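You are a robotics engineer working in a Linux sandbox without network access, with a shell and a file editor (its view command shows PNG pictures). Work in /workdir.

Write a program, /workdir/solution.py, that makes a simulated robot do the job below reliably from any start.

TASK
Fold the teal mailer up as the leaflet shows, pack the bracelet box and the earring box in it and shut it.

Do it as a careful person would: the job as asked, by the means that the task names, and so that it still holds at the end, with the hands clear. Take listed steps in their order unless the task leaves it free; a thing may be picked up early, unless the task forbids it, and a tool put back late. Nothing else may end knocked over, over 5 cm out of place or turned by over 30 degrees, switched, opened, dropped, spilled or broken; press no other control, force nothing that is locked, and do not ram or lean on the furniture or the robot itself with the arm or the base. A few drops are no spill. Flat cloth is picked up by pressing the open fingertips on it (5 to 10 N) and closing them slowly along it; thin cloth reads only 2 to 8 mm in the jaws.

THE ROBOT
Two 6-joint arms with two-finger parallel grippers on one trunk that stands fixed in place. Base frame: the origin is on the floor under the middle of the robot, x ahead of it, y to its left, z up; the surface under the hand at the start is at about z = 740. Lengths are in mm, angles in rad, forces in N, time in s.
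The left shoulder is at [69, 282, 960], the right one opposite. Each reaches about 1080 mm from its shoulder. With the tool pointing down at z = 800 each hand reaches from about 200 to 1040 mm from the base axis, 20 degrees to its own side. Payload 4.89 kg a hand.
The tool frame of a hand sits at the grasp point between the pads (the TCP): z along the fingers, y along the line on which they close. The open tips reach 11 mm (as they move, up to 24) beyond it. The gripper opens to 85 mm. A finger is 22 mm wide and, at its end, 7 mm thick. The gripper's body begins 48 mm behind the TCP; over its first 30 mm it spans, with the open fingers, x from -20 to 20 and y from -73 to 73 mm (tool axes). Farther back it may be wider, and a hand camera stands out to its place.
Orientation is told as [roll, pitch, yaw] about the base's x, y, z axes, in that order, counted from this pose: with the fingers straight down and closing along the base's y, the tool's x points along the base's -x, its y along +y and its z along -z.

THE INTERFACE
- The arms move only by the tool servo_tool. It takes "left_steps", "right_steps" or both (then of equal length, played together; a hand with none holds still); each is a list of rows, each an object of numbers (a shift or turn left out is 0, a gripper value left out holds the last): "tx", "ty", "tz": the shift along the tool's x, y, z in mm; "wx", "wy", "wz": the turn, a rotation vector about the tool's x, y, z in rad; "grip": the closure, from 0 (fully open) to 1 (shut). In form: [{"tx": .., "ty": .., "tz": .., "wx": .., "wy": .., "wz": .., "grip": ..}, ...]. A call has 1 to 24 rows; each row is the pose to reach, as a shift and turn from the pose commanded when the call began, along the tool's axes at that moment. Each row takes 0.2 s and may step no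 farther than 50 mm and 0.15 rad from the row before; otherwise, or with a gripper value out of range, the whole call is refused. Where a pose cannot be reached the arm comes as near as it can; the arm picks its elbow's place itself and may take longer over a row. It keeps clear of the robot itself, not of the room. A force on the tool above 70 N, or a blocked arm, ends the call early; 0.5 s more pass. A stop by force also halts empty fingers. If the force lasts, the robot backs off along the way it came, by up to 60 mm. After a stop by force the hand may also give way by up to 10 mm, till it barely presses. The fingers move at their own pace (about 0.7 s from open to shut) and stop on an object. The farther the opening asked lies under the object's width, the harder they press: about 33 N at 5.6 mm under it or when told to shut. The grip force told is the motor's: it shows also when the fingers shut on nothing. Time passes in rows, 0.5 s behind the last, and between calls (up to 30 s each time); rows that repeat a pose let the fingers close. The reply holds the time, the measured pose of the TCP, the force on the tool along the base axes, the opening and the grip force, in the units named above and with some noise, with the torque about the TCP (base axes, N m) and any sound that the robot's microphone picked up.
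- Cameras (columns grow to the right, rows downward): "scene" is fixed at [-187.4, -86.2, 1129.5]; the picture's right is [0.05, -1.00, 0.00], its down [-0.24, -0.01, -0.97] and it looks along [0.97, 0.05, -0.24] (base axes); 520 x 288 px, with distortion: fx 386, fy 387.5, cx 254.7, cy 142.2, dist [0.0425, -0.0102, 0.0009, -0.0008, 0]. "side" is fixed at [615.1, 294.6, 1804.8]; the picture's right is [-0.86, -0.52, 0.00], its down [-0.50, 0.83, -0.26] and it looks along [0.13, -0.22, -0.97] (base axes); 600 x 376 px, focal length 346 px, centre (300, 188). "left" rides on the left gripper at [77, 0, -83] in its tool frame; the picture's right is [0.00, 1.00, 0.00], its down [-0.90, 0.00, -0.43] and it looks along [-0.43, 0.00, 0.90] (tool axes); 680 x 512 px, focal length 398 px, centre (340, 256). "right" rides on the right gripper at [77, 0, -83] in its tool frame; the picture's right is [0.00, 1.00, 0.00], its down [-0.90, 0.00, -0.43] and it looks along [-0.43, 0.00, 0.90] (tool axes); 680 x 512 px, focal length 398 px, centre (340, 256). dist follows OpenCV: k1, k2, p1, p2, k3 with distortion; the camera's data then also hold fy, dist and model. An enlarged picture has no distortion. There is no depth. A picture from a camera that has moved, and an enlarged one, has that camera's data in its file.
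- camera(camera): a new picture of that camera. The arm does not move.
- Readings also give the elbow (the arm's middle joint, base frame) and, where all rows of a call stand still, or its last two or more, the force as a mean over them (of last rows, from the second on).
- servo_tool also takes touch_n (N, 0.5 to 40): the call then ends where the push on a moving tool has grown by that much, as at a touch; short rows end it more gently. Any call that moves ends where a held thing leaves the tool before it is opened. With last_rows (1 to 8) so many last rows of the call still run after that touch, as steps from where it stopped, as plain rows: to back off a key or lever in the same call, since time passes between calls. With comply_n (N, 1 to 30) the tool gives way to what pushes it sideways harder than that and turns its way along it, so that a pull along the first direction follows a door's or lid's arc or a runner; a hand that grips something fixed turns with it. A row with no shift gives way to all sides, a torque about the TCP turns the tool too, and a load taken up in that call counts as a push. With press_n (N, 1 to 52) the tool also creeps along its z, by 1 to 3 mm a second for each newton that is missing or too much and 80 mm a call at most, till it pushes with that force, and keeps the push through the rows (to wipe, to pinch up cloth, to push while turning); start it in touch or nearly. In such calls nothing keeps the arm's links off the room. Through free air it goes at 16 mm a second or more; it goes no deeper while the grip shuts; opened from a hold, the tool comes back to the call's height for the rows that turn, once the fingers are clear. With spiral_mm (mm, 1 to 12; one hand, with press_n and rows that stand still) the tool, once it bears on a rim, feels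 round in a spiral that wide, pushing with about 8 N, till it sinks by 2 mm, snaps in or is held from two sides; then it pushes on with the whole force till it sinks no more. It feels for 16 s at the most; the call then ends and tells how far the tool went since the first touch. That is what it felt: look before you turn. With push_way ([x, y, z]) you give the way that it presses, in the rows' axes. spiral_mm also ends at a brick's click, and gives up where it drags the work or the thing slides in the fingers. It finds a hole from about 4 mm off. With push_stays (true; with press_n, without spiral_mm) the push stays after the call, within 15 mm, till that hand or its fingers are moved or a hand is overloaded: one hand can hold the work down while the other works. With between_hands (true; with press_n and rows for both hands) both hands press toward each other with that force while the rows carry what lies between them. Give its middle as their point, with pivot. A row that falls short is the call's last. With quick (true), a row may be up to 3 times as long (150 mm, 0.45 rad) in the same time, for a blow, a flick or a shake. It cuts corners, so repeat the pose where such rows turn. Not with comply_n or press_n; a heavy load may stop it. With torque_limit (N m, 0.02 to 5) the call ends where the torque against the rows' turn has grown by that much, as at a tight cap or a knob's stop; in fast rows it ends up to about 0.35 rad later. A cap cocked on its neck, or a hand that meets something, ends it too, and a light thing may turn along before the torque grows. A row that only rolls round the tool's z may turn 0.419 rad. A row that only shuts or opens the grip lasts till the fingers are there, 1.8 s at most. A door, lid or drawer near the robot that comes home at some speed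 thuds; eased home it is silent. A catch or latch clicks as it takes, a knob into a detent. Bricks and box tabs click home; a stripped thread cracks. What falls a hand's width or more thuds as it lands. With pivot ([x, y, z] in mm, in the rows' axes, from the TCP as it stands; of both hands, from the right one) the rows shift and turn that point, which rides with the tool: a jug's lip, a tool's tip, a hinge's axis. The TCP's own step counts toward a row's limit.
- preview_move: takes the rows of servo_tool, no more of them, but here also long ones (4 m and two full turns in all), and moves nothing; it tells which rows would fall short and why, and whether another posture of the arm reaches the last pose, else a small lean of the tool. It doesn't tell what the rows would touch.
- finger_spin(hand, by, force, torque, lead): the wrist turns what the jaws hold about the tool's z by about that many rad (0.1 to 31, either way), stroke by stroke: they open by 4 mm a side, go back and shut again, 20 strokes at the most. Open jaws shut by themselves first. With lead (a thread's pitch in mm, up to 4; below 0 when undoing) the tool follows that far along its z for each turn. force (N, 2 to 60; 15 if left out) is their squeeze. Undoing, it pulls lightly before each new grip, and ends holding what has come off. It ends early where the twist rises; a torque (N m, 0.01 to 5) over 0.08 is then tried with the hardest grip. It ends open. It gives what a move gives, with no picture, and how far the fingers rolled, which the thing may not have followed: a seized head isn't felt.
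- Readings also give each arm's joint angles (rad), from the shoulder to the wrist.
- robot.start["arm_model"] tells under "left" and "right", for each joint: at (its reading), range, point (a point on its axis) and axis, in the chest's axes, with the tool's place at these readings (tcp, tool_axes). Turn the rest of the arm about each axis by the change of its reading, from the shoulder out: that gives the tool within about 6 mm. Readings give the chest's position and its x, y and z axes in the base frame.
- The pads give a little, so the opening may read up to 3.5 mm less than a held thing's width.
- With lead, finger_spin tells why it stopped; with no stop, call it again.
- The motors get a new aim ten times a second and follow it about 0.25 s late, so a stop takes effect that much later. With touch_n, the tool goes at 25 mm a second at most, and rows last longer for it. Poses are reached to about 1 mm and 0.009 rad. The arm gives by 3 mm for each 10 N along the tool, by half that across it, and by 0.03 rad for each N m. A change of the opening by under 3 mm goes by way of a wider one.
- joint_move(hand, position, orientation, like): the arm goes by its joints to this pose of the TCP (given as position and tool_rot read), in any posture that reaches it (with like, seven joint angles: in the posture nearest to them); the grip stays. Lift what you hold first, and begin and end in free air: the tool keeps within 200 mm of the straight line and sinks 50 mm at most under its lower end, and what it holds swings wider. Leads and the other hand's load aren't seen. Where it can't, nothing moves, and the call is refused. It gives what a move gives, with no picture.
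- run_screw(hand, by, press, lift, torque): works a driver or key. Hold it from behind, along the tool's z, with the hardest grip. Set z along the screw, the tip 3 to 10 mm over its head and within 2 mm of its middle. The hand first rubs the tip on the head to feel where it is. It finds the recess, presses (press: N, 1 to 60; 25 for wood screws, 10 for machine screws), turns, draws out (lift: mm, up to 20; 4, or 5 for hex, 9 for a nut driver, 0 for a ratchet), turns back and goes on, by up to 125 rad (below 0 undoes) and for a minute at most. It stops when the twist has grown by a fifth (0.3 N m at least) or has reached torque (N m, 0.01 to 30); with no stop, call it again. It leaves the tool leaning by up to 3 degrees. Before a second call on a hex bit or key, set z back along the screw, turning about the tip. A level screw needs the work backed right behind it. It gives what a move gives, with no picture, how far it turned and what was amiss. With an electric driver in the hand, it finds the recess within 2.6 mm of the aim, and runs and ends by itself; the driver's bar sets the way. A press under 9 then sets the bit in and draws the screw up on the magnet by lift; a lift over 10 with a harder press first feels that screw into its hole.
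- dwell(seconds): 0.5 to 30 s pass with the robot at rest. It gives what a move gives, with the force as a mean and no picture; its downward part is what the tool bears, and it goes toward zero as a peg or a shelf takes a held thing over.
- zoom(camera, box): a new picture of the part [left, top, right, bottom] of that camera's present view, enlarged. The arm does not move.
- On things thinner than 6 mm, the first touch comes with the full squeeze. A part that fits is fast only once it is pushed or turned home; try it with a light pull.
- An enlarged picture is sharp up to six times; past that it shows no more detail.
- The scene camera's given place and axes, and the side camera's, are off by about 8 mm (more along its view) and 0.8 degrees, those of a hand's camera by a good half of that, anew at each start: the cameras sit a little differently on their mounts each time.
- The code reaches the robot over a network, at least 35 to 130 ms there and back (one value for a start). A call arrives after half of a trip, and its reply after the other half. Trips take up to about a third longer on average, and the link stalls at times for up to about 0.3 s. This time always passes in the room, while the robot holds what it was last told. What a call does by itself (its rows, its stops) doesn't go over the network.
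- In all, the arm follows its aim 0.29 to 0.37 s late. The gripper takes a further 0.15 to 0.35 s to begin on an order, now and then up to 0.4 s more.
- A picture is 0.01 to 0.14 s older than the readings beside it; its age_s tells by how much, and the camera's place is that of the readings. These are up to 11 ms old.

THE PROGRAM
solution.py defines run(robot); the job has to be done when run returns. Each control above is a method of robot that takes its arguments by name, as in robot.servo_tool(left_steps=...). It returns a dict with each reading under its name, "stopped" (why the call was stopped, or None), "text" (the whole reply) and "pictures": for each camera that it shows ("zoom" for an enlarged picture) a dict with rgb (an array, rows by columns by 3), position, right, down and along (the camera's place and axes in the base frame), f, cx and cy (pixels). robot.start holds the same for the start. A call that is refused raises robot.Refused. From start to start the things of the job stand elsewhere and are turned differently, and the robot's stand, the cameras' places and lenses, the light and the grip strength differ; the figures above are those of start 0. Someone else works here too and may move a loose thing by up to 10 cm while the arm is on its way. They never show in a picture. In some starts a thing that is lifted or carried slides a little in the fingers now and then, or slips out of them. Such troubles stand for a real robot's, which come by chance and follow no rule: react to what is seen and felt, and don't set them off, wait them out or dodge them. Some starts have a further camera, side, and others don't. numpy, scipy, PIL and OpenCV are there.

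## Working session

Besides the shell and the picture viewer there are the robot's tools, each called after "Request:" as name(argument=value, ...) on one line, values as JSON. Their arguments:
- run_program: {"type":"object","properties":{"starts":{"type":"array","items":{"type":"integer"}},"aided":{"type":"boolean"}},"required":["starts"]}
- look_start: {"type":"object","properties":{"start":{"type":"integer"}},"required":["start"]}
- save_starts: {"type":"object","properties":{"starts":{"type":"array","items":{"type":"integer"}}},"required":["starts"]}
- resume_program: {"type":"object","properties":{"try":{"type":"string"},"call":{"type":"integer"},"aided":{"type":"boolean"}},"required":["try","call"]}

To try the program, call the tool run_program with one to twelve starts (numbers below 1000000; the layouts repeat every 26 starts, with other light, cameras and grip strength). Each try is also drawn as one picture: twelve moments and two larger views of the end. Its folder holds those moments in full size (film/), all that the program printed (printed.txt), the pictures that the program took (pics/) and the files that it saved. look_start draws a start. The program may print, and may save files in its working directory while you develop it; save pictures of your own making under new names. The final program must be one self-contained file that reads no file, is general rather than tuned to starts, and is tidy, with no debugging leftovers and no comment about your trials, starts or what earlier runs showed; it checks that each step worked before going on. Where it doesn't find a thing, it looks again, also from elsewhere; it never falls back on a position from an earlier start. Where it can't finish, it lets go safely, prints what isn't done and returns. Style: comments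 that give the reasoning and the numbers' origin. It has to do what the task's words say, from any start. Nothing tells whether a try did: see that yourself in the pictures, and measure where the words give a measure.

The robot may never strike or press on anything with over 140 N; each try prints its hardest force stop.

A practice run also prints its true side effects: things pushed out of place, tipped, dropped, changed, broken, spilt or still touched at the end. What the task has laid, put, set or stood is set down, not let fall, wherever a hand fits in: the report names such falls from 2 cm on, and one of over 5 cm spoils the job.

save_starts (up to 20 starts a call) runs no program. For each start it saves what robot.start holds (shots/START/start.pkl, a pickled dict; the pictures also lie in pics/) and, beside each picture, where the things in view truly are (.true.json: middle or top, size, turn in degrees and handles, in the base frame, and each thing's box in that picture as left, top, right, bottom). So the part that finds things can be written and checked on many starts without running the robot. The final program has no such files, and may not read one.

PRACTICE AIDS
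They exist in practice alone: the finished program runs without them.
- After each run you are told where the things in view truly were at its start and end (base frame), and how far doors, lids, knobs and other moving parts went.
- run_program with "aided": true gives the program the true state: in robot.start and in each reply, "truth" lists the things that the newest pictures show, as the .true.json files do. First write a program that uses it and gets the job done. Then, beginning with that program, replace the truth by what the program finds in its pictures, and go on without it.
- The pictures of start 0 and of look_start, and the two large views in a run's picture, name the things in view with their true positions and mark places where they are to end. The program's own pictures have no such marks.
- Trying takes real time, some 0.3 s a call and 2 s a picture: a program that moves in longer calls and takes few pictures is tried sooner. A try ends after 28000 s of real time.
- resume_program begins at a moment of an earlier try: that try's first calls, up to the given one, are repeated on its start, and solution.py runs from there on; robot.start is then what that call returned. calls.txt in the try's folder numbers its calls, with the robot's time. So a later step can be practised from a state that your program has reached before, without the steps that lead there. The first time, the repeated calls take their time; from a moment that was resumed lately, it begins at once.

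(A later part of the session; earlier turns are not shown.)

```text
truly, at the end (base frame, mm): teal mailer middle [528.0, -178.0, 741.0], turned -90.0 degrees; bracelet box middle [560.0, -172.0, 752.0], turned 90.0 degrees; teal mailer inside top [532.0, -178.0, 743.0], turned -90.0 degrees; earring box middle [510.0, -162.0, 752.0], turned 0.0 degrees; teal mailer right wall top middle [529.0, -273.0, 804.0], turned to 92.4 degrees (shut 90.0, open 0.0); teal mailer left wall top middle [527.0, -82.0, 805.0], turned to 88.2 degrees (shut 90.0, open 0.0); teal mailer right front ear middle [492.0, -273.0, 774.0], turned to 89.5 degrees (shut 90.0, open 0.0); teal mailer left front ear middle [491.0, -83.0, 774.0], turned to 89.5 degrees (shut 90.0, open 0.0); teal mailer right lid wing middle [532.0, -261.0, 779.0], turned to 98.7 degrees (shut 90.0, open 0.0); teal mailer right outer wall middle [529.0, -276.0, 773.0], turned to 89.5 degrees (shut 90.0, open 0.0); teal mailer left lid wing middle [530.0, -94.0, 779.0], turned to 98.1 degrees (shut 90.0, open 0.0); teal mailer right inner wall middle [529.0, -269.0, 773.0], turned to 86.9 degrees (shut 90.0, open 0.0); teal mailer left outer wall middle [527.0, -79.0, 773.0], turned to 89.5 degrees (shut 90.0, open 0.0); teal mailer left inner wall middle [527.0, -86.0, 774.0], turned to 91.2 degrees (shut 90.0, open 0.0); teal mailer right back ear middle [563.0, -273.0, 772.0], turned to 89.5 degrees (shut 90.0, open 0.0); teal mailer left back ear middle [562.0, -82.0, 772.0], turned to 89.5 degrees (shut 90.0, open 0.0)
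truly, parts that move: teal mailer lid turns from 90 (shut) to 0 (open) degrees: 0 at the start, -38.4 to 93.6 on the way, 93.5 at the end; teal mailer left lid wing turns from 90 (shut) to 0 (open) degrees: 0 at the start, 0 to 172 on the way, 98.1 at the end; teal mailer back wall turns from 90 (shut) to 0 (open) degrees: -0 at the start, -0.1 to 151.7 on the way, 87.8 at the end; teal mailer tuck flap turns from 90 (shut) to 0 (open) degrees: -0 at the start, -50.3 to 107.5 on the way, 85.7 at the end; teal mailer left back ear turns from 90 (shut) to 0 (open) degrees: 0 at the start, -40.7 to 158.8 on the way, 89.5 at the end; teal mailer right lid wing turns from 90 (shut) to 0 (open) degrees: 0 at the start, 0 to 172 on the way, 98.7 at the end; teal mailer right back ear turns from 90 (shut) to 0 (open) degrees: 0 at the start, -40.7 to 158.7 on the way, 89.5 at the end; teal mailer left outer wall turns from 90 (shut) to 0 (open) degrees: 0 at the start, -0.8 to 90.5 on the way, 89.5 at the end
The mailer is folded, packed and shut.

start 110: the program ran to its end; ended at 516 s after 256 calls; force stops 0; side effects: none; picture: runs/036_start110/film.png
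truly, at the start (base frame, mm): teal mailer middle [726.0, -257.0, 741.0], turned -21.0 degrees; bracelet box middle [985.0, 63.0, 753.0], turned -72.0 degrees; teal mailer inside top [728.0, -254.0, 743.0], turned -21.0 degrees; earring box middle [951.0, 168.0, 753.0], turned -162.0 degrees; teal mailer front wall middle [692.0, -344.0, 741.0], turned to 0.0 degrees (shut 90.0, open 0.0); teal mailer left front ear middle [579.0, -298.0, 741.0], turned to -0.0 degrees (shut 90.0, open 0.0); teal mailer right front ear middle [807.0, -387.0, 741.0], turned to -0.0 degrees (shut 90.0, open 0.0); teal mailer left outer wall middle [605.0, -210.0, 741.0], turned to 0.0 degrees (shut 90.0, open 0.0); teal mailer left lid wing middle [691.0, -44.0, 741.0], turned to 0.0 degrees (shut 90.0, open 0.0); teal mailer right outer wall middle [847.0, -305.0, 741.0], turned to 0.0 degrees (shut 90.0, open 0.0); teal mailer left wall top middle [573.0, -197.0, 741.0], turned to 0.0 degrees (shut 90.0, open 0.0); teal mailer right wall top middle [880.0, -318.0, 741.0], turned to 0.0 degrees (shut 90.0, open 0.0); teal mailer back wall middle [760.0, -171.0, 741.0], turned to -0.0 degrees (shut 90.0, open 0.0); teal mailer left inner wall middle [541.0, -185.0, 741.0], turned to 0.0 degrees (shut 90.0, open 0.0); mailer leaflet middle [938.0, -570.0, 873.0], turned -119.0 degrees; teal mailer tuck flap middle [826.0, -4.0, 741.0], turned to -0.0 degrees (shut 90.0, open 0.0)
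truly, at the end (base frame, mm): teal mailer middle [624.0, -219.0, 741.0], turned -90.0 degrees; bracelet box middle [657.0, -215.0, 752.0], turned -90.0 degrees; teal mailer inside top [628.0, -219.0, 743.0], turned -90.0 degrees; earring box middle [603.0, -205.0, 752.0], turned -90.0 degrees; teal mailer right wall top middle [623.0, -314.0, 804.0], turned to 92.1 degrees (shut 90.0, open 0.0); teal mailer left wall top middle [624.0, -124.0, 804.0], turned to 92.9 degrees (shut 90.0, open 0.0); teal mailer right front ear middle [587.0, -314.0, 773.0], turned to 89.5 degrees (shut 90.0, open 0.0); teal mailer left front ear middle [588.0, -124.0, 773.0], turned to 89.5 degrees (shut 90.0, open 0.0); teal mailer right lid wing middle [625.0, -303.0, 779.0], turned to 98.1 degrees (shut 90.0, open 0.0); teal mailer left lid wing middle [626.0, -136.0, 779.0], turned to 98.3 degrees (shut 90.0, open 0.0); teal mailer right outer wall middle [623.0, -318.0, 773.0], turned to 89.6 degrees (shut 90.0, open 0.0); teal mailer left outer wall middle [624.0, -121.0, 773.0], turned to 89.6 degrees (shut 90.0, open 0.0); teal mailer right inner wall middle [623.0, -311.0, 773.0], turned to 87.3 degrees (shut 90.0, open 0.0); teal mailer left inner wall middle [624.0, -128.0, 773.0], turned to 86.5 degrees (shut 90.0, open 0.0); teal mailer right back ear middle [657.0, -314.0, 772.0], turned to 89.5 degrees (shut 90.0, open 0.0); teal mailer left back ear middle [658.0, -124.0, 772.0], turned to 89.5 degrees (shut 90.0, open 0.0)
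truly, parts that move: teal mailer front wall turns from 90 (shut) to 0 (open) degrees: 0 at the start, 0 to 147.9 on the way, 86.2 at the end; teal mailer left front ear turns from 90 (shut) to 0 (open) degrees: -0 at the start, -31.5 to 160.1 on the way, 89.5 at the end; teal mailer right front ear turns from 90 (shut) to 0 (open) degrees: -0 at the start, -31.5 to 159.7 on the way, 89.5 at the end; teal mailer left outer wall turns from 90 (shut) to 0 (open) degrees: 0 at the start, -0.3 to 90.4 on the way, 89.6 at the end; teal mailer left lid wing turns from 90 (shut) to 0 (open) degrees: 0 at the start, 0 to 172 on the way, 98.3 at the end; teal mailer right outer wall turns from 90 (shut) to 0 (open) degrees: 0 at the start, -0.1 to 90.4 on the way, 89.6 at the end; teal mailer left wall top turns from 90 (shut) to 0 (open) degrees: 0 at the start, 0 to 97.5 on the way, 92.9 at the end; teal mailer right wall top turns from 90 (shut) to 0 (open) degrees: 0 at the start, -0.1 to 97.8 on the way, 92.1 at the end
The mailer is folded, packed and shut.

start 111: the program ran to its end; ended at 563 s after 279 calls; force stops 0; side effects: none; picture: runs/036_start111/film.png
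truly, at the start (base frame, mm): teal mailer middle [803.0, -133.0, 741.0], turned 157.0 degrees; bracelet box middle [1052.0, 87.0, 753.0], turned 2.0 degrees; teal mailer inside top [802.0, -137.0, 743.0], turned 157.0 degrees; earring box middle [942.0, 83.0, 753.0], turned -88.0 degrees; teal mailer right lid wing middle [629.0, -260.0, 741.0], turned to 0.0 degrees (shut 90.0, open 0.0); teal mailer tuck flap middle [696.0, -383.0, 741.0], turned to -0.0 degrees (shut 90.0, open 0.0); teal mailer lid middle [731.0, -303.0, 741.0], turned to 0.0 degrees (shut 90.0, open 0.0); teal mailer right back ear middle [655.0, -169.0, 741.0], turned to 0.0 degrees (shut 90.0, open 0.0); teal mailer right inner wall middle [620.0, -55.0, 741.0], turned to 0.0 degrees (shut 90.0, open 0.0); teal mailer back wall middle [767.0, -219.0, 741.0], turned to -0.0 degrees (shut 90.0, open 0.0); teal mailer right front ear middle [727.0, -1.0, 741.0], turned to -0.0 degrees (shut 90.0, open 0.0); teal mailer right wall top middle [651.0, -68.0, 741.0], turned to 0.0 degrees (shut 90.0, open 0.0); purple cloth middle [568.0, -601.0, 740.0], its own corners [[570.0, -418.0, 741.0], [390.0, -592.0, 741.0], [564.0, -775.0, 741.0], [743.0, -602.0, 742.0]], 100% lying open; teal mailer left lid wing middle [832.0, -347.0, 741.0], turned to 0.0 degrees (shut 90.0, open 0.0); teal mailer right outer wall middle [684.0, -82.0, 741.0], turned to 0.0 degrees (shut 90.0, open 0.0); teal mailer left back ear middle [880.0, -265.0, 741.0], turned to 0.0 degrees (shut 90.0, open 0.0)
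truly, at the end (base frame, mm): teal mailer middle [633.0, -122.0, 741.0], turned -102.0 degrees; bracelet box middle [665.0, -123.0, 752.0], turned 78.0 degrees; teal mailer inside top [636.0, -123.0, 743.0], turned -102.0 degrees; earring box middle [616.0, -103.0, 752.0], turned -12.0 degrees; teal mailer right wall top middle [612.0, -215.0, 804.0], turned to 93.0 degrees (shut 90.0, open 0.0); teal mailer left wall top middle [653.0, -29.0, 804.0], turned to 92.9 degrees (shut 90.0, open 0.0); teal mailer right front ear middle [577.0, -207.0, 773.0], turned to 89.5 degrees (shut 90.0, open 0.0); teal mailer left front ear middle [617.0, -21.0, 773.0], turned to 89.5 degrees (shut 90.0, open 0.0); teal mailer left outer wall middle [653.0, -26.0, 773.0], turned to 89.5 degrees (shut 90.0, open 0.0); teal mailer right lid wing middle [620.0, -205.0, 779.0], turned to 98.4 degrees (shut 90.0, open 0.0); teal mailer right outer wall middle [612.0, -218.0, 773.0], turned to 89.5 degrees (shut 90.0, open 0.0); teal mailer left lid wing middle [655.0, -41.0, 779.0], turned to 98.0 degrees (shut 90.0, open 0.0); teal mailer right inner wall middle [613.0, -211.0, 773.0], turned to 86.3 degrees (shut 90.0, open 0.0); teal mailer left inner wall middle [652.0, -33.0, 773.0], turned to 86.5 degrees (shut 90.0, open 0.0); teal mailer left back ear middle [688.0, -37.0, 773.0], turned to 89.5 degrees (shut 90.0, open 0.0); teal mailer right back ear middle [647.0, -222.0, 773.0], turned to 89.5 degrees (shut 90.0, open 0.0)
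truly, parts that move: teal mailer right lid wing turns from 90 (shut) to 0 (open) degrees: 0 at the start, 0 to 172 on the way, 98.4 at the end; teal mailer tuck flap turns from 90 (shut) to 0 (open) degrees: -0 at the start, -51.1 to 105.3 on the way, 83.6 at the end; teal mailer lid turns from 90 (shut) to 0 (open) degrees: 0 at the start, -40.2 to 95.5 on the way, 95.4 at the end; teal mailer right back ear turns from 90 (shut) to 0 (open) degrees: 0 at the start, -43.1 to 159.8 on the way, 89.5 at the end; teal mailer right inner wall turns from 90 (shut) to 0 (open) degrees: 0 at the start, 0 to 110.1 on the way, 86.3 at the end; teal mailer back wall turns from 90 (shut) to 0 (open) degrees: -0 at the start, -0.1 to 152.4 on the way, 86.6 at the end; teal mailer right front ear turns from 90 (shut) to 0 (open) degrees: -0 at the start, -32.3 to 158.1 on the way, 89.5 at the end; teal mailer right wall top turns from 90 (shut) to 0 (open) degrees: 0 at the start, -0.1 to 97.8 on the way, 93 at the end
The mailer is folded, packed and shut.

start 112: the program ran to its end; ended at 497 s after 248 calls; force stops 1, the hardest at 70 N; side effects: none; picture: runs/036_start112/film.png
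truly, at the start (base frame, mm): teal mailer middle [684.0, -49.0, 741.0], turned -156.0 degrees; bracelet box middle [906.0, 156.0, 753.0], turned -111.0 degrees; teal mailer inside top [686.0, -53.0, 743.0], turned -156.0 degrees; earring box middle [945.0, 259.0, 753.0], turned 159.0 degrees; teal mailer right lid wing middle [661.0, -264.0, 741.0], turned to 0.0 degrees (shut 90.0, open 0.0); teal mailer lid middle [761.0, -217.0, 741.0], turned to -0.0 degrees (shut 90.0, open 0.0); teal mailer tuck flap middle [797.0, -297.0, 741.0], turned to -0.0 degrees (shut 90.0, open 0.0); teal mailer right back ear middle [611.0, -184.0, 741.0], turned to 0.0 degrees (shut 90.0, open 0.0); teal mailer back wall middle [723.0, -134.0, 741.0], turned to -0.0 degrees (shut 90.0, open 0.0); teal mailer left lid wing middle [862.0, -173.0, 741.0], turned to 0.0 degrees (shut 90.0, open 0.0); teal mailer right outer wall middle [566.0, -103.0, 741.0], turned to 0.0 degrees (shut 90.0, open 0.0); teal mailer right wall top middle [534.0, -118.0, 741.0], turned to 0.0 degrees (shut 90.0, open 0.0); teal mailer right inner wall middle [503.0, -132.0, 741.0], turned to 0.0 degrees (shut 90.0, open 0.0); teal mailer left back ear middle [834.0, -82.0, 741.0], turned to 0.0 degrees (shut 90.0, open 0.0); mailer leaflet middle [980.0, -429.0, 873.0], turned -145.0 degrees; teal mailer front wall middle [646.0, 35.0, 741.0], turned to 0.0 degrees (shut 90.0, open 0.0)
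truly, at the end (base frame, mm): teal mailer middle [595.0, -108.0, 741.0], turned -94.0 degrees; bracelet box middle [628.0, -105.0, 752.0], turned -94.0 degrees; teal mailer inside top [599.0, -108.0, 743.0], turned -94.0 degrees; earring box middle [576.0, -92.0, 752.0], turned -94.0 degrees; teal mailer left wall top middle [602.0, -13.0, 804.0], turned to 92.1 degrees (shut 90.0, open 0.0); teal mailer right wall top middle [589.0, -203.0, 804.0], turned to 92.8 degrees (shut 90.0, open 0.0); teal mailer left front ear middle [566.0, -10.0, 773.0], turned to 89.5 degrees (shut 90.0, open 0.0); teal mailer right front ear middle [553.0, -200.0, 773.0], turned to 89.5 degrees (shut 90.0, open 0.0); teal mailer left lid wing middle [604.0, -25.0, 779.0], turned to 98.4 degrees (shut 90.0, open 0.0); teal mailer left outer wall middle [602.0, -10.0, 773.0], turned to 89.6 degrees (shut 90.0, open 0.0); teal mailer right lid wing middle [592.0, -192.0, 779.0], turned to 98.2 degrees (shut 90.0, open 0.0); teal mailer right outer wall middle [588.0, -206.0, 773.0], turned to 89.6 degrees (shut 90.0, open 0.0); teal mailer left inner wall middle [602.0, -17.0, 773.0], turned to 87.2 degrees (shut 90.0, open 0.0); teal mailer right inner wall middle [589.0, -199.0, 773.0], turned to 86.6 degrees (shut 90.0, open 0.0); teal mailer left back ear middle [637.0, -15.0, 772.0], turned to 89.5 degrees (shut 90.0, open 0.0); teal mailer right back ear middle [623.0, -205.0, 772.0], turned to 89.5 degrees (shut 90.0, open 0.0)
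truly, parts that move: teal mailer right lid wing turns from 90 (shut) to 0 (open) degrees: 0 at the start, 0 to 172 on the way, 98.2 at the end; teal mailer lid turns from 90 (shut) to 0 (open) degrees: -0 at the start, -40 to 93.3 on the way, 93.3 at the end; teal mailer tuck flap turns from 90 (shut) to 0 (open) degrees: -0 at the start, -52.5 to 106.7 on the way, 86 at the end; teal mailer right back ear turns from 90 (shut) to 0 (open) degrees: 0 at the start, -65.3 to 157 on the way, 89.5 at the end; teal mailer back wall turns from 90 (shut) to 0 (open) degrees: -0 at the start, -0.1 to 158.7 on the way, 88.7 at the end; teal mailer left lid wing turns from 90 (shut) to 0 (open) degrees: 0 at the start, -0.2 to 172 on the way, 98.4 at the end; teal mailer right outer wall turns from 90 (shut) to 0 (open) degrees: 0 at the start, -0.1 to 90.4 on the way, 89.6 at the end; teal mailer right wall top turns from 90 (shut) to 0 (open) degrees: 0 at the start, -0.3 to 97.4 on the way, 92.8 at the end
The mailer is folded, packed and shut.

start 113: the program ran to its end; ended at 562 s after 276 calls; force stops 0; side effects: none; picture: runs/036_start113/film.png
truly, at the start (base frame, mm): teal mailer middle [687.0, -166.0, 741.0], turned 152.0 degrees; bracelet box middle [925.0, 92.0, 753.0], turned -159.0 degrees; teal mailer inside top [685.0, -169.0, 743.0], turned 152.0 degrees; earring box middle [1027.0, 132.0, 753.0], turned 111.0 degrees; teal mailer left lid wing middle [697.0, -382.0, 741.0], turned to 0.0 degrees (shut 90.0, open 0.0); teal mailer tuck flap middle [558.0, -405.0, 741.0], turned to -0.0 degrees (shut 90.0, open 0.0); teal mailer lid middle [600.0, -328.0, 741.0], turned to 0.0 degrees (shut 90.0, open 0.0); teal mailer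 left back ear middle [752.0, -305.0, 741.0], turned to 0.0 degrees (shut 90.0, open 0.0); teal mailer back wall middle [643.0, -248.0, 741.0], turned to -0.0 degrees (shut 90.0, open 0.0); teal mailer right lid wing middle [502.0, -277.0, 741.0], turned to 0.0 degrees (shut 90.0, open 0.0); teal mailer right back ear middle [536.0, -189.0, 741.0], turned to 0.0 degrees (shut 90.0, open 0.0); teal mailer left outer wall middle [802.0, -228.0, 741.0], turned to 0.0 degrees (shut 90.0, open 0.0); teal mailer left wall top middle [832.0, -244.0, 741.0], turned to 0.0 degrees (shut 90.0, open 0.0); purple cloth middle [532.0, -637.0, 740.0], its own corners [[534.0, -454.0, 741.0], [355.0, -627.0, 741.0], [528.0, -810.0, 741.0], [708.0, -637.0, 742.0]], 100% lying open; teal mailer left inner wall middle [863.0, -260.0, 741.0], turned to 0.0 degrees (shut 90.0, open 0.0); teal mailer right front ear middle [623.0, -27.0, 741.0], turned to -0.0 degrees (shut 90.0, open 0.0)
truly, at the end (base frame, mm): teal mailer middle [606.0, -196.0, 741.0], turned -90.0 degrees; bracelet box middle [640.0, -191.0, 752.0], turned -89.0 degrees; teal mailer inside top [610.0, -196.0, 743.0], turned -90.0 degrees; earring box middle [587.0, -183.0, 752.0], turned -179.0 degrees; teal mailer right wall top middle [607.0, -291.0, 804.0], turned to 93.1 degrees (shut 90.0, open 0.0); teal mailer left wall top middle [606.0, -101.0, 804.0], turned to 93.5 degrees (shut 90.0, open 0.0); teal mailer right front ear middle [570.0, -292.0, 774.0], turned to 89.5 degrees (shut 90.0, open 0.0); teal mailer left front ear middle [569.0, -101.0, 774.0], turned to 89.5 degrees (shut 90.0, open 0.0); teal mailer right lid wing middle [609.0, -280.0, 779.0], turned to 98.5 degrees (shut 90.0, open 0.0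); teal mailer left lid wing middle [608.0, -113.0, 779.0], turned to 98.4 degrees (shut 90.0, open 0.0); teal mailer right outer wall middle [607.0, -295.0, 773.0], turned to 89.6 degrees (shut 90.0, open 0.0); teal mailer left outer wall middle [606.0, -98.0, 773.0], turned to 89.6 degrees (shut 90.0, open 0.0); teal mailer right inner wall middle [607.0, -288.0, 773.0], turned to 86.2 degrees (shut 90.0, open 0.0); teal mailer left inner wall middle [606.0, -105.0, 773.0], turned to 85.9 degrees (shut 90.0, open 0.0); teal mailer right back ear middle [642.0, -291.0, 772.0], turned to 89.5 degrees (shut 90.0, open 0.0); teal mailer left back ear middle [640.0, -101.0, 772.0], turned to 89.5 degrees (shut 90.0, open 0.0)
truly, parts that move: teal mailer left lid wing turns from 90 (shut) to 0 (open) degrees: 0 at the start, 0 to 172 on the way, 98.4 at the end; teal mailer tuck flap turns from 90 (shut) to 0 (open) degrees: -0 at the start, -51.2 to 108.3 on the way, 86.3 at the end; teal mailer lid turns from 90 (shut) to 0 (open) degrees: 0 at the start, -40.5 to 93 on the way, 93 at the end; teal mailer left back ear turns from 90 (shut) to 0 (open) degrees: 0 at the start, -68.5 to 158.2 on the way, 89.5 at the end; teal mailer back wall turns from 90 (shut) to 0 (open) degrees: -0 at the start, -0.1 to 159.5 on the way, 88.5 at the end; teal mailer right lid wing turns from 90 (shut) to 0 (open) degrees: 0 at the start, 0 to 172 on the way, 98.5 at the end; teal mailer right back ear turns from 90 (shut) to 0 (open) degrees: 0 at the start, -68.5 to 157 on the way, 89.5 at the end; teal mailer left outer wall turns from 90 (shut) to 0 (open) degrees: 0 at the start, -0.4 to 90.4 on the way, 89.6 at the end
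The mailer is folded, packed and shut.

start 114: the program ran to its end; ended at 555 s after 274 calls; force stops 0; side effects: none; picture: runs/036_start114/film.png
truly, at the start (base frame, mm): teal mailer middle [781.0, -56.0, 741.0], turned 144.0 degrees; bracelet box middle [962.0, 163.0, 753.0], turned -107.0 degrees; teal mailer inside top [779.0, -59.0, 743.0], turned 144.0 degrees; earring box middle [994.0, 268.0, 753.0], turned 163.0 degrees; teal mailer lid middle [672.0, -204.0, 741.0], turned to 0.0 degrees (shut 90.0, open 0.0); teal mailer tuck flap middle [620.0, -275.0, 741.0], turned to -0.0 degrees (shut 90.0, open 0.0); teal mailer right lid wing middle [582.0, -140.0, 741.0], turned to 0.0 degrees (shut 90.0, open 0.0); teal mailer left lid wing middle [760.0, -271.0, 741.0], turned to 0.0 degrees (shut 90.0, open 0.0); teal mailer back wall middle [726.0, -131.0, 741.0], turned to -0.0 degrees (shut 90.0, open 0.0); teal mailer right back ear middle [628.0, -57.0, 741.0], turned to 0.0 degrees (shut 90.0, open 0.0); teal mailer left back ear middle [825.0, -202.0, 741.0], turned to 0.0 degrees (shut 90.0, open 0.0); teal mailer right outer wall middle [677.0, 21.0, 741.0], turned to 0.0 degrees (shut 90.0, open 0.0); teal mailer left outer wall middle [886.0, -133.0, 741.0], turned to 0.0 degrees (shut 90.0, open 0.0); teal mailer right inner wall middle [621.0, 62.0, 741.0], turned to 0.0 degrees (shut 90.0, open 0.0); teal mailer right front ear middle [737.0, 90.0, 741.0], turned to -0.0 degrees (shut 90.0, open 0.0); teal mailer right wall top middle [649.0, 42.0, 741.0], turned to 0.0 degrees (shut 90.0, open 0.0)
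truly, at the end (base frame, mm): teal mailer middle [595.0, -107.0, 741.0], turned -91.0 degrees; bracelet box middle [629.0, -104.0, 752.0], turned -91.0 degrees; teal mailer inside top [599.0, -107.0, 743.0], turned -91.0 degrees; earring box middle [576.0, -93.0, 752.0], turned -90.0 degrees; teal mailer left wall top middle [597.0, -12.0, 804.0], turned to 93.0 degrees (shut 90.0, open 0.0); teal mailer right wall top middle [594.0, -203.0, 804.0], turned to 92.2 degrees (shut 90.0, open 0.0); teal mailer left front ear middle [561.0, -12.0, 773.0], turned to 89.5 degrees (shut 90.0, open 0.0); teal mailer right front ear middle [558.0, -202.0, 773.0], turned to 89.5 degrees (shut 90.0, open 0.0); teal mailer left lid wing middle [598.0, -24.0, 779.0], turned to 98.6 degrees (shut 90.0, open 0.0); teal mailer left outer wall middle [597.0, -9.0, 773.0], turned to 89.6 degrees (shut 90.0, open 0.0); teal mailer right lid wing middle [596.0, -191.0, 779.0], turned to 98.3 degrees (shut 90.0, open 0.0); teal mailer left inner wall middle [597.0, -16.0, 773.0], turned to 86.3 degrees (shut 90.0, open 0.0); teal mailer right outer wall middle [594.0, -206.0, 773.0], turned to 89.6 degrees (shut 90.0, open 0.0); teal mailer right inner wall middle [594.0, -199.0, 773.0], turned to 87.1 degrees (shut 90.0, open 0.0); teal mailer left back ear middle [631.0, -13.0, 772.0], turned to 89.5 degrees (shut 90.0, open 0.0); teal mailer right back ear middle [628.0, -203.0, 772.0], turned to 89.5 degrees (shut 90.0, open 0.0)
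truly, parts that move: teal mailer lid turns from 90 (shut) to 0 (open) degrees: 0 at the start, -40 to 92.5 on the way, 92.3 at the end; teal mailer tuck flap turns from 90 (shut) to 0 (open) degrees: -0 at the start, -50.7 to 106 on the way, 87.1 at the end; teal mailer right lid wing turns from 90 (shut) to 0 (open) degrees: 0 at the start, 0 to 172 on the way, 98.3 at the end; teal mailer left lid wing turns from 90 (shut) to 0 (open) degrees: 0 at the start, 0 to 172 on the way, 98.6 at the end; teal mailer back wall turns from 90 (shut) to 0 (open) degrees: -0 at the start, -0.1 to 152.9 on the way, 88.4 at the end; teal mailer right back ear turns from 90 (shut) to 0 (open) degrees: 0 at the start, -45.2 to 157.8 on the way, 89.5 at the end; teal mailer left back ear turns from 90 (shut) to 0 (open) degrees: 0 at the start, -45.2 to 159.6 on the way, 89.5 at the end; teal mailer right outer wall turns from 90 (shut) to 0 (open) degrees: 0 at the start, -0.1 to 90.4 on the way, 89.6 at the end
The mailer is folded, packed and shut.

start 115: the program ran to its end; ended at 559 s after 253 calls; force stops 0; side effects: none; picture: runs/036_start115/film.png
truly, at the start (base frame, mm): teal mailer middle [645.0, -206.0, 741.0], turned -88.0 degrees; bracelet box middle [1041.0, -106.0, 753.0], turned -57.0 degrees; teal mailer inside top [649.0, -205.0, 743.0], turned -88.0 degrees; earring box middle [981.0, -14.0, 753.0], turned -147.0 degrees; teal mailer right inner wall middle [652.0, -405.0, 741.0], turned to 0.0 degrees (shut 90.0, open 0.0); teal mailer right wall top middle [650.0, -370.0, 741.0], turned to 0.0 degrees (shut 90.0, open 0.0); teal mailer left inner wall middle [639.0, -7.0, 741.0], turned to 0.0 degrees (shut 90.0,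 open 0.0); teal mailer right outer wall middle [649.0, -335.0, 741.0], turned to 0.0 degrees (shut 90.0, open 0.0); teal mailer right back ear middle [741.0, -325.0, 741.0], turned to 0.0 degrees (shut 90.0, open 0.0); teal mailer right front ear middle [557.0, -331.0, 741.0], turned to -0.0 degrees (shut 90.0, open 0.0); teal mailer left wall top middle [640.0, -41.0, 741.0], turned to 0.0 degrees (shut 90.0, open 0.0); teal mailer left front ear middle [550.0, -86.0, 741.0], turned to -0.0 degrees (shut 90.0, open 0.0); teal mailer left outer wall middle [641.0, -76.0, 741.0], turned to 0.0 degrees (shut 90.0, open 0.0); teal mailer right lid wing middle [834.0, -310.0, 741.0], turned to 0.0 degrees (shut 90.0, open 0.0); teal mailer front wall middle [553.0, -208.0, 741.0], turned to 0.0 degrees (shut 90.0, open 0.0); teal mailer back wall middle [738.0, -203.0, 741.0], turned to -0.0 degrees (shut 90.0, open 0.0)
truly, at the end (base frame, mm): teal mailer middle [620.0, -193.0, 741.0], turned -89.0 degrees; bracelet box middle [653.0, -188.0, 752.0], turned -89.0 degrees; teal mailer inside top [624.0, -193.0, 743.0], turned -89.0 degrees; earring box middle [600.0, -182.0, 752.0], turned -90.0 degrees; teal mailer right wall top middle [621.0, -288.0, 804.0], turned to 92.6 degrees (shut 90.0, open 0.0); teal mailer left wall top middle [619.0, -98.0, 804.0], turned to 90.9 degrees (shut 90.0, open 0.0); teal mailer right front ear middle [584.0, -288.0, 774.0], turned to 89.5 degrees (shut 90.0, open 0.0); teal mailer left front ear middle [582.0, -98.0, 774.0], turned to 89.5 degrees (shut 90.0, open 0.0); teal mailer right lid wing middle [624.0, -276.0, 779.0], turned to 98.9 degrees (shut 90.0, open 0.0); teal mailer right outer wall middle [621.0, -291.0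, 773.0], turned to 89.5 degrees (shut 90.0, open 0.0); teal mailer left lid wing middle [622.0, -110.0, 779.0], turned to 98.9 degrees (shut 90.0, open 0.0); teal mailer right inner wall middle [621.0, -284.0, 773.0], turned to 86.8 degrees (shut 90.0, open 0.0); teal mailer left outer wall middle [619.0, -94.0, 773.0], turned to 89.5 degrees (shut 90.0, open 0.0); teal mailer left inner wall middle [619.0, -102.0, 773.0], turned to 88.4 degrees (shut 90.0, open 0.0); teal mailer right back ear middle [656.0, -288.0, 772.0], turned to 89.5 degrees (shut 90.0, open 0.0); teal mailer lid middle [623.0, -193.0, 802.0], turned to 93.6 degrees (shut 90.0, open 0.0)
truly, parts that move: teal mailer right inner wall turns from 90 (shut) to 0 (open) degrees: 0 at the start, 0 to 107.8 on the way, 86.8 at the end; teal mailer right wall top turns from 90 (shut) to 0 (open) degrees: 0 at the start, 0 to 98 on the way, 92.6 at the end; teal mailer left inner wall turns from 90 (shut) to 0 (open) degrees: 0 at the start, -0.4 to 109.3 on the way, 88.4 at the end; teal mailer right outer wall turns from 90 (shut) to 0 (open) degrees: 0 at the start, -0.1 to 90.4 on the way, 89.5 at the end; teal mailer right back ear turns from 90 (shut) to 0 (open) degrees: 0 at the start, -46.8 to 159.2 on the way, 89.5 at the end; teal mailer right front ear turns from 90 (shut) to 0 (open) degrees: -0 at the start, -40.2 to 159 on the way, 89.5 at the end; teal mailer left wall top turns from 90 (shut) to 0 (open) degrees: 0 at the start, 0 to 97.8 on the way, 90.9 at the end; teal mailer left front ear turns from 90 (shut) to 0 (open) degrees: -0 at the start, -40.2 to 158.4 on the way, 89.5 at the end
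The mailer is folded, packed and shut.
```

```bash
cd /workdir && cp solution.py /tmp/solution_036.py; ls runs/036_start109 runs/036_start109/film; for d in runs/036_*; do echo $d $(cat $d/printed.txt | head -3); done; head -20 runs/036_start109/calls.txt; grep -il "left the tool\|thud" runs/036_*/calls.txt
```

```text
runs/036_start109:
calls.txt
film
film.png
pics
printed.txt
solution.py

runs/036_start109/film:
00_0s.png
01_35s.png
02_63s.png
03_96s.png
04_124s.png
05_162s.png
06_204s.png
07_257s.png
08_322s.png
09_427s.png
10_532s.png
11_634s.png
runs/036_start104 The mailer is folded, packed and shut.
runs/036_start105 The mailer is folded, packed and shut.
runs/036_start106 The mailer is folded, packed and shut.
runs/036_start107 The mailer is folded, packed and shut.
runs/036_start108 The mailer is folded, packed and shut.
runs/036_start109 The mailer is folded, packed and shut.
runs/036_start110 The mailer is folded, packed and shut.
runs/036_start111 The mailer is folded, packed and shut.
runs/036_start112 The mailer is folded, packed and shut.
runs/036_start113 The mailer is folded, packed and shut.
runs/036_start114 The mailer is folded, packed and shut.
runs/036_start115 The mailer is folded, packed and shut.
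1 1.5 s servo_tool
2 4.1 s servo_tool
3 4.1 s camera
4 4.2 s camera
5 7.2 s servo_tool
6 7.3 s camera
7 7.4 s camera
8 10.9 s servo_tool
9 11.0 s camera
10 11.1 s camera
11 17.9 s servo_tool
12 18.0 s camera
13 18.1 s camera
14 19.5 s servo_tool
15 20.9 s servo_tool
16 22.8 s servo_tool
17 28.4 s servo_tool
18 31.6 s servo_tool
19 33.4 s servo_tool
20 34.5 s servo_tool
```

View /workdir/runs/036_start109/film.png

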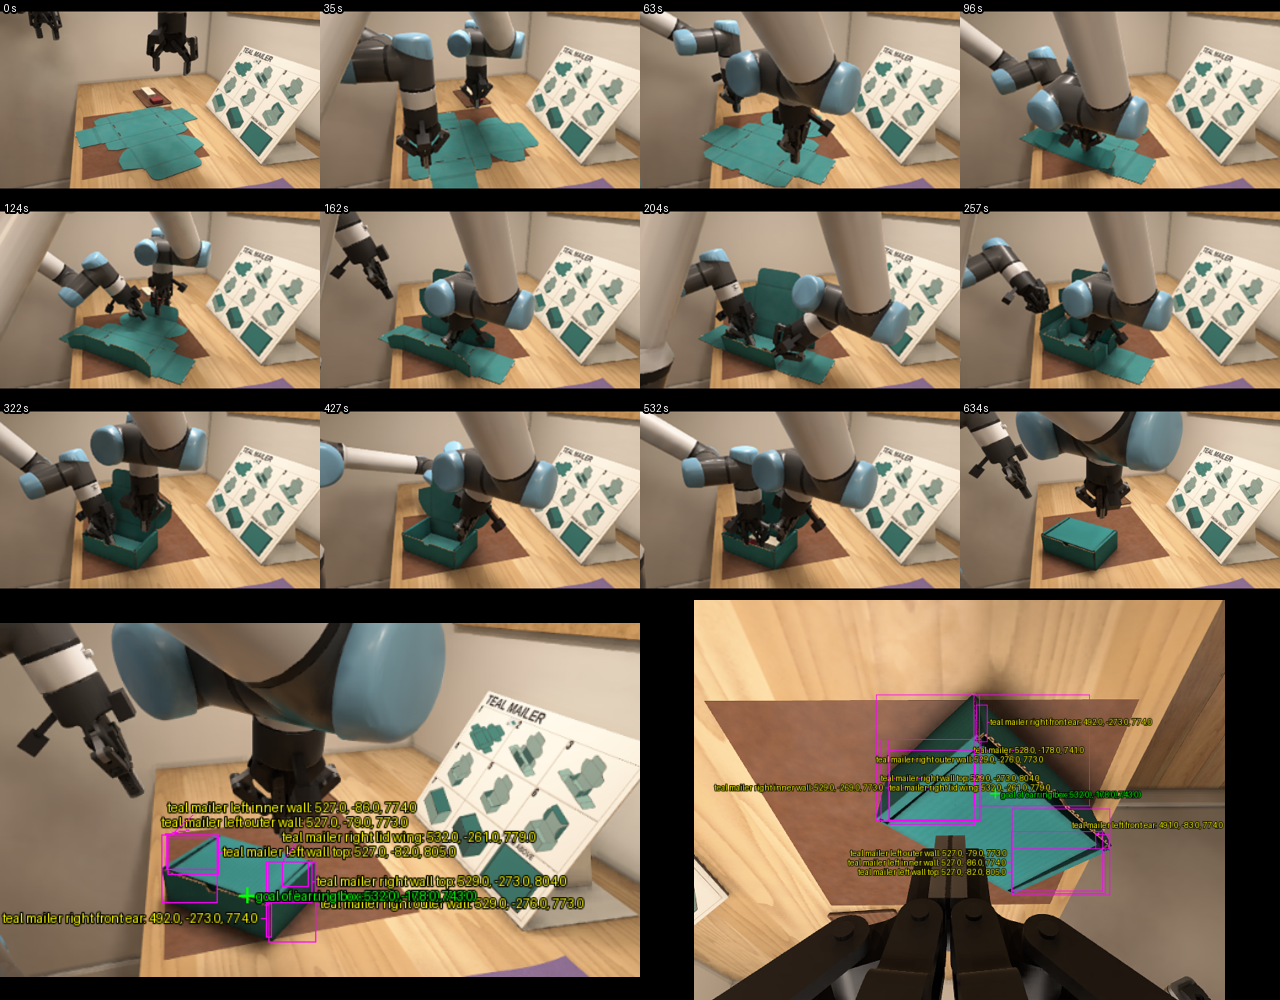

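```bash
cd /workdir && cat > dev/ends.py <<'E'
import sys,glob
from PIL import Image,ImageDraw
ds=sorted(glob.glob(f'/workdir/runs/{sys.argv[1]}_*'))
W,H=400,300
M=Image.new('RGB',(W*4,H*((len(ds)+3)//4)))
for i,d in enumerate(ds):
    f=sorted(glob.glob(d+'/pics/*right.png'))[-1]
    im=Image.open(f).convert('RGB').crop((160,70,600,400)).resize((W,H));ImageDraw.Draw(im).text((4,4),d.split('/')[-1]+' '+f.split('/')[-1],fill=(255,0,0))
    M.paste(im,(i%4*W,i//4*H))
M.save('/workdir/pics/ends.png')
E
python dev/ends.py 036; ls runs/036_start109/pics | grep png | wc -l; ls runs/036_start109/pics | grep png | tr '\n' ' '
```

```text
83
000_left.png 000_right.png 000_scene.png 000_side.png 003_left.png 004_right.png 007_left.png 008_right.png 010_left.png 011_right.png 014_left.png 015_right.png 026_left.png 027_right.png 030_left.png 031_right.png 044_left.png 045_right.png 047_left.png 048_right.png 052_right.png 071_left.png 073_right.png 078_right.png 105_left.png 106_right.png 110_left.png 120_left.png 121_right.png 125_right.png 135_left.png 136_right.png 139_left.png 164_left.png 165_right.png 168_right.png 190_left.png 191_right.png 195_left.png 198_left.png 201_left.png 203_left.png 208_left.png 211_left.png 213_left.png 218_left.png 221_left.png 223_left.png 228_left.png 231_left.png 233_left.png 238_left.png 240_left.png 243_left.png 249_left.png 252_left.png 254_left.png 261_left.png 266_left.png 268_left.png 270_left.png 272_left.png 279_left.png 281_left.png 283_left.png 286_left.png 288_left.png 290_left.png 298_left.png 300_left.png 301_right.png 304_left.png 311_left.png 312_right.png 316_right.png 322_left.png 323_right.png 326_right.png 334_left.png 335_right.png 338_right.png 354_left.png 355_right.png 
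```

View /workdir/pics/ends.png

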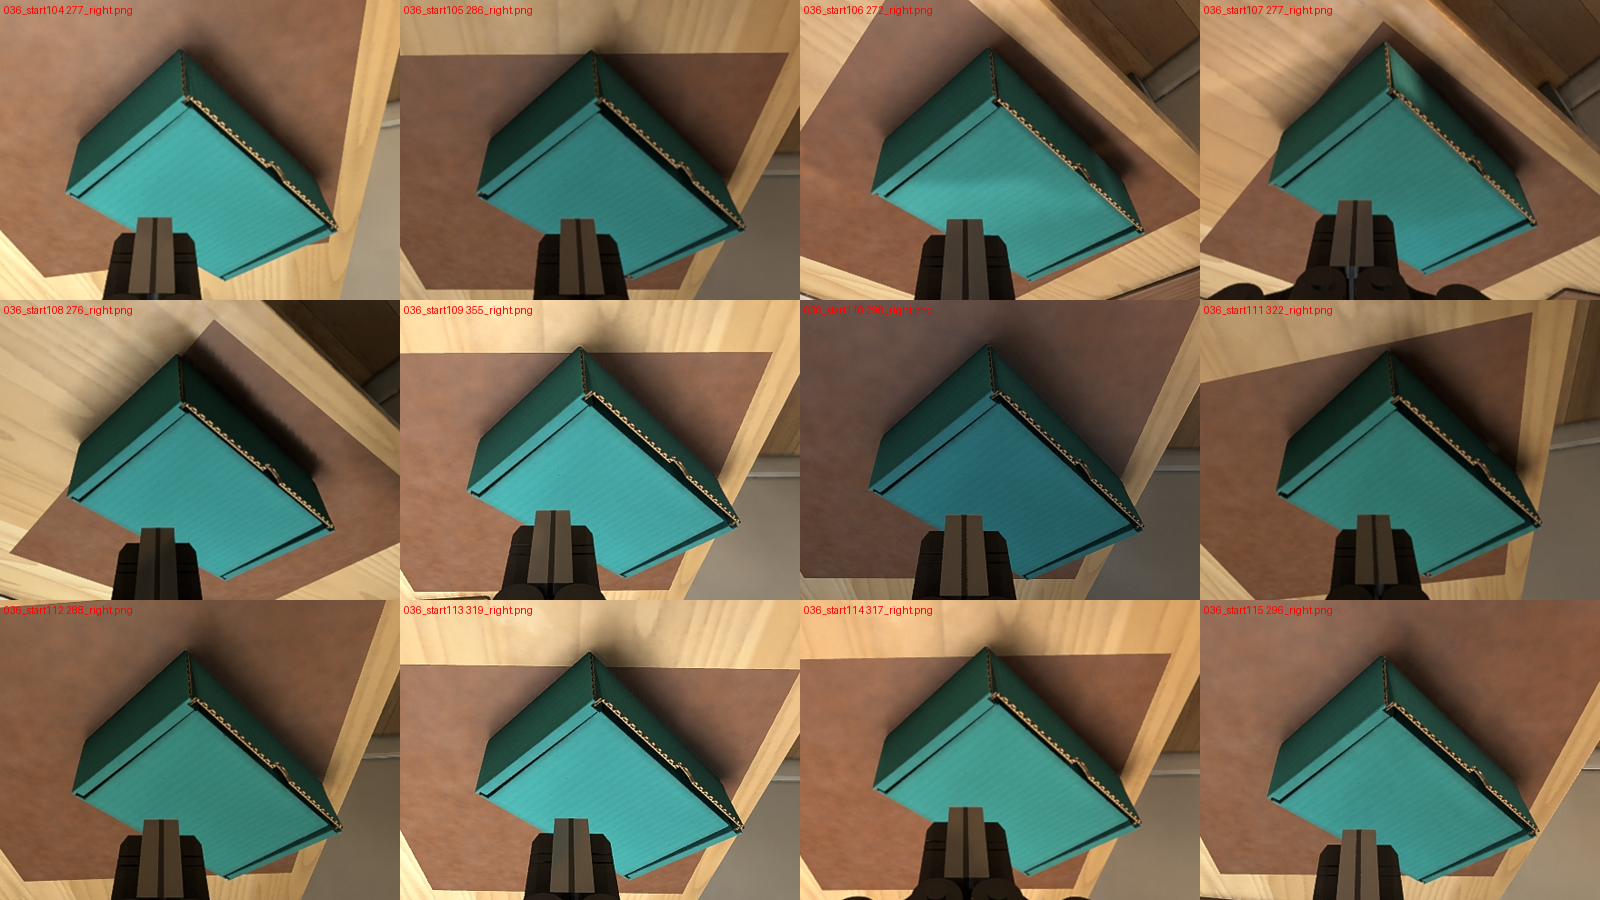

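```bash
cd /workdir && cat > dev/seq.py <<'E'
import sys,glob
from PIL import Image,ImageDraw
d,a,b=sys.argv[1],int(sys.argv[2]),int(sys.argv[3])
fs=[f for f in sorted(glob.glob(f'/workdir/runs/{d}/pics/*.png')) if a<=int(f.split('/')[-1][:3])<=b]
W,H=272,205;n=6
M=Image.new('RGB',(W*n,H*((len(fs)+n-1)//n)))
for i,f in enumerate(fs):
    im=Image.open(f).convert('RGB').resize((W,H));ImageDraw.Draw(im).text((4,4),f.split('/')[-1],fill=(255,0,0))
    M.paste(im,(i%n*W,i//n*H))
M.save('/workdir/pics/seq.png')
E
python dev/seq.py 036_start109 195 300; for d in runs/036_*; do echo $d $(ls $d/pics | grep -c png); done
```

```text
runs/036_start104 58
runs/036_start105 61
runs/036_start106 58
runs/036_start107 58
runs/036_start108 58
runs/036_start109 83
runs/036_start110 64
runs/036_start111 72
runs/036_start112 62
runs/036_start113 72
runs/036_start114 71
runs/036_start115 65
```

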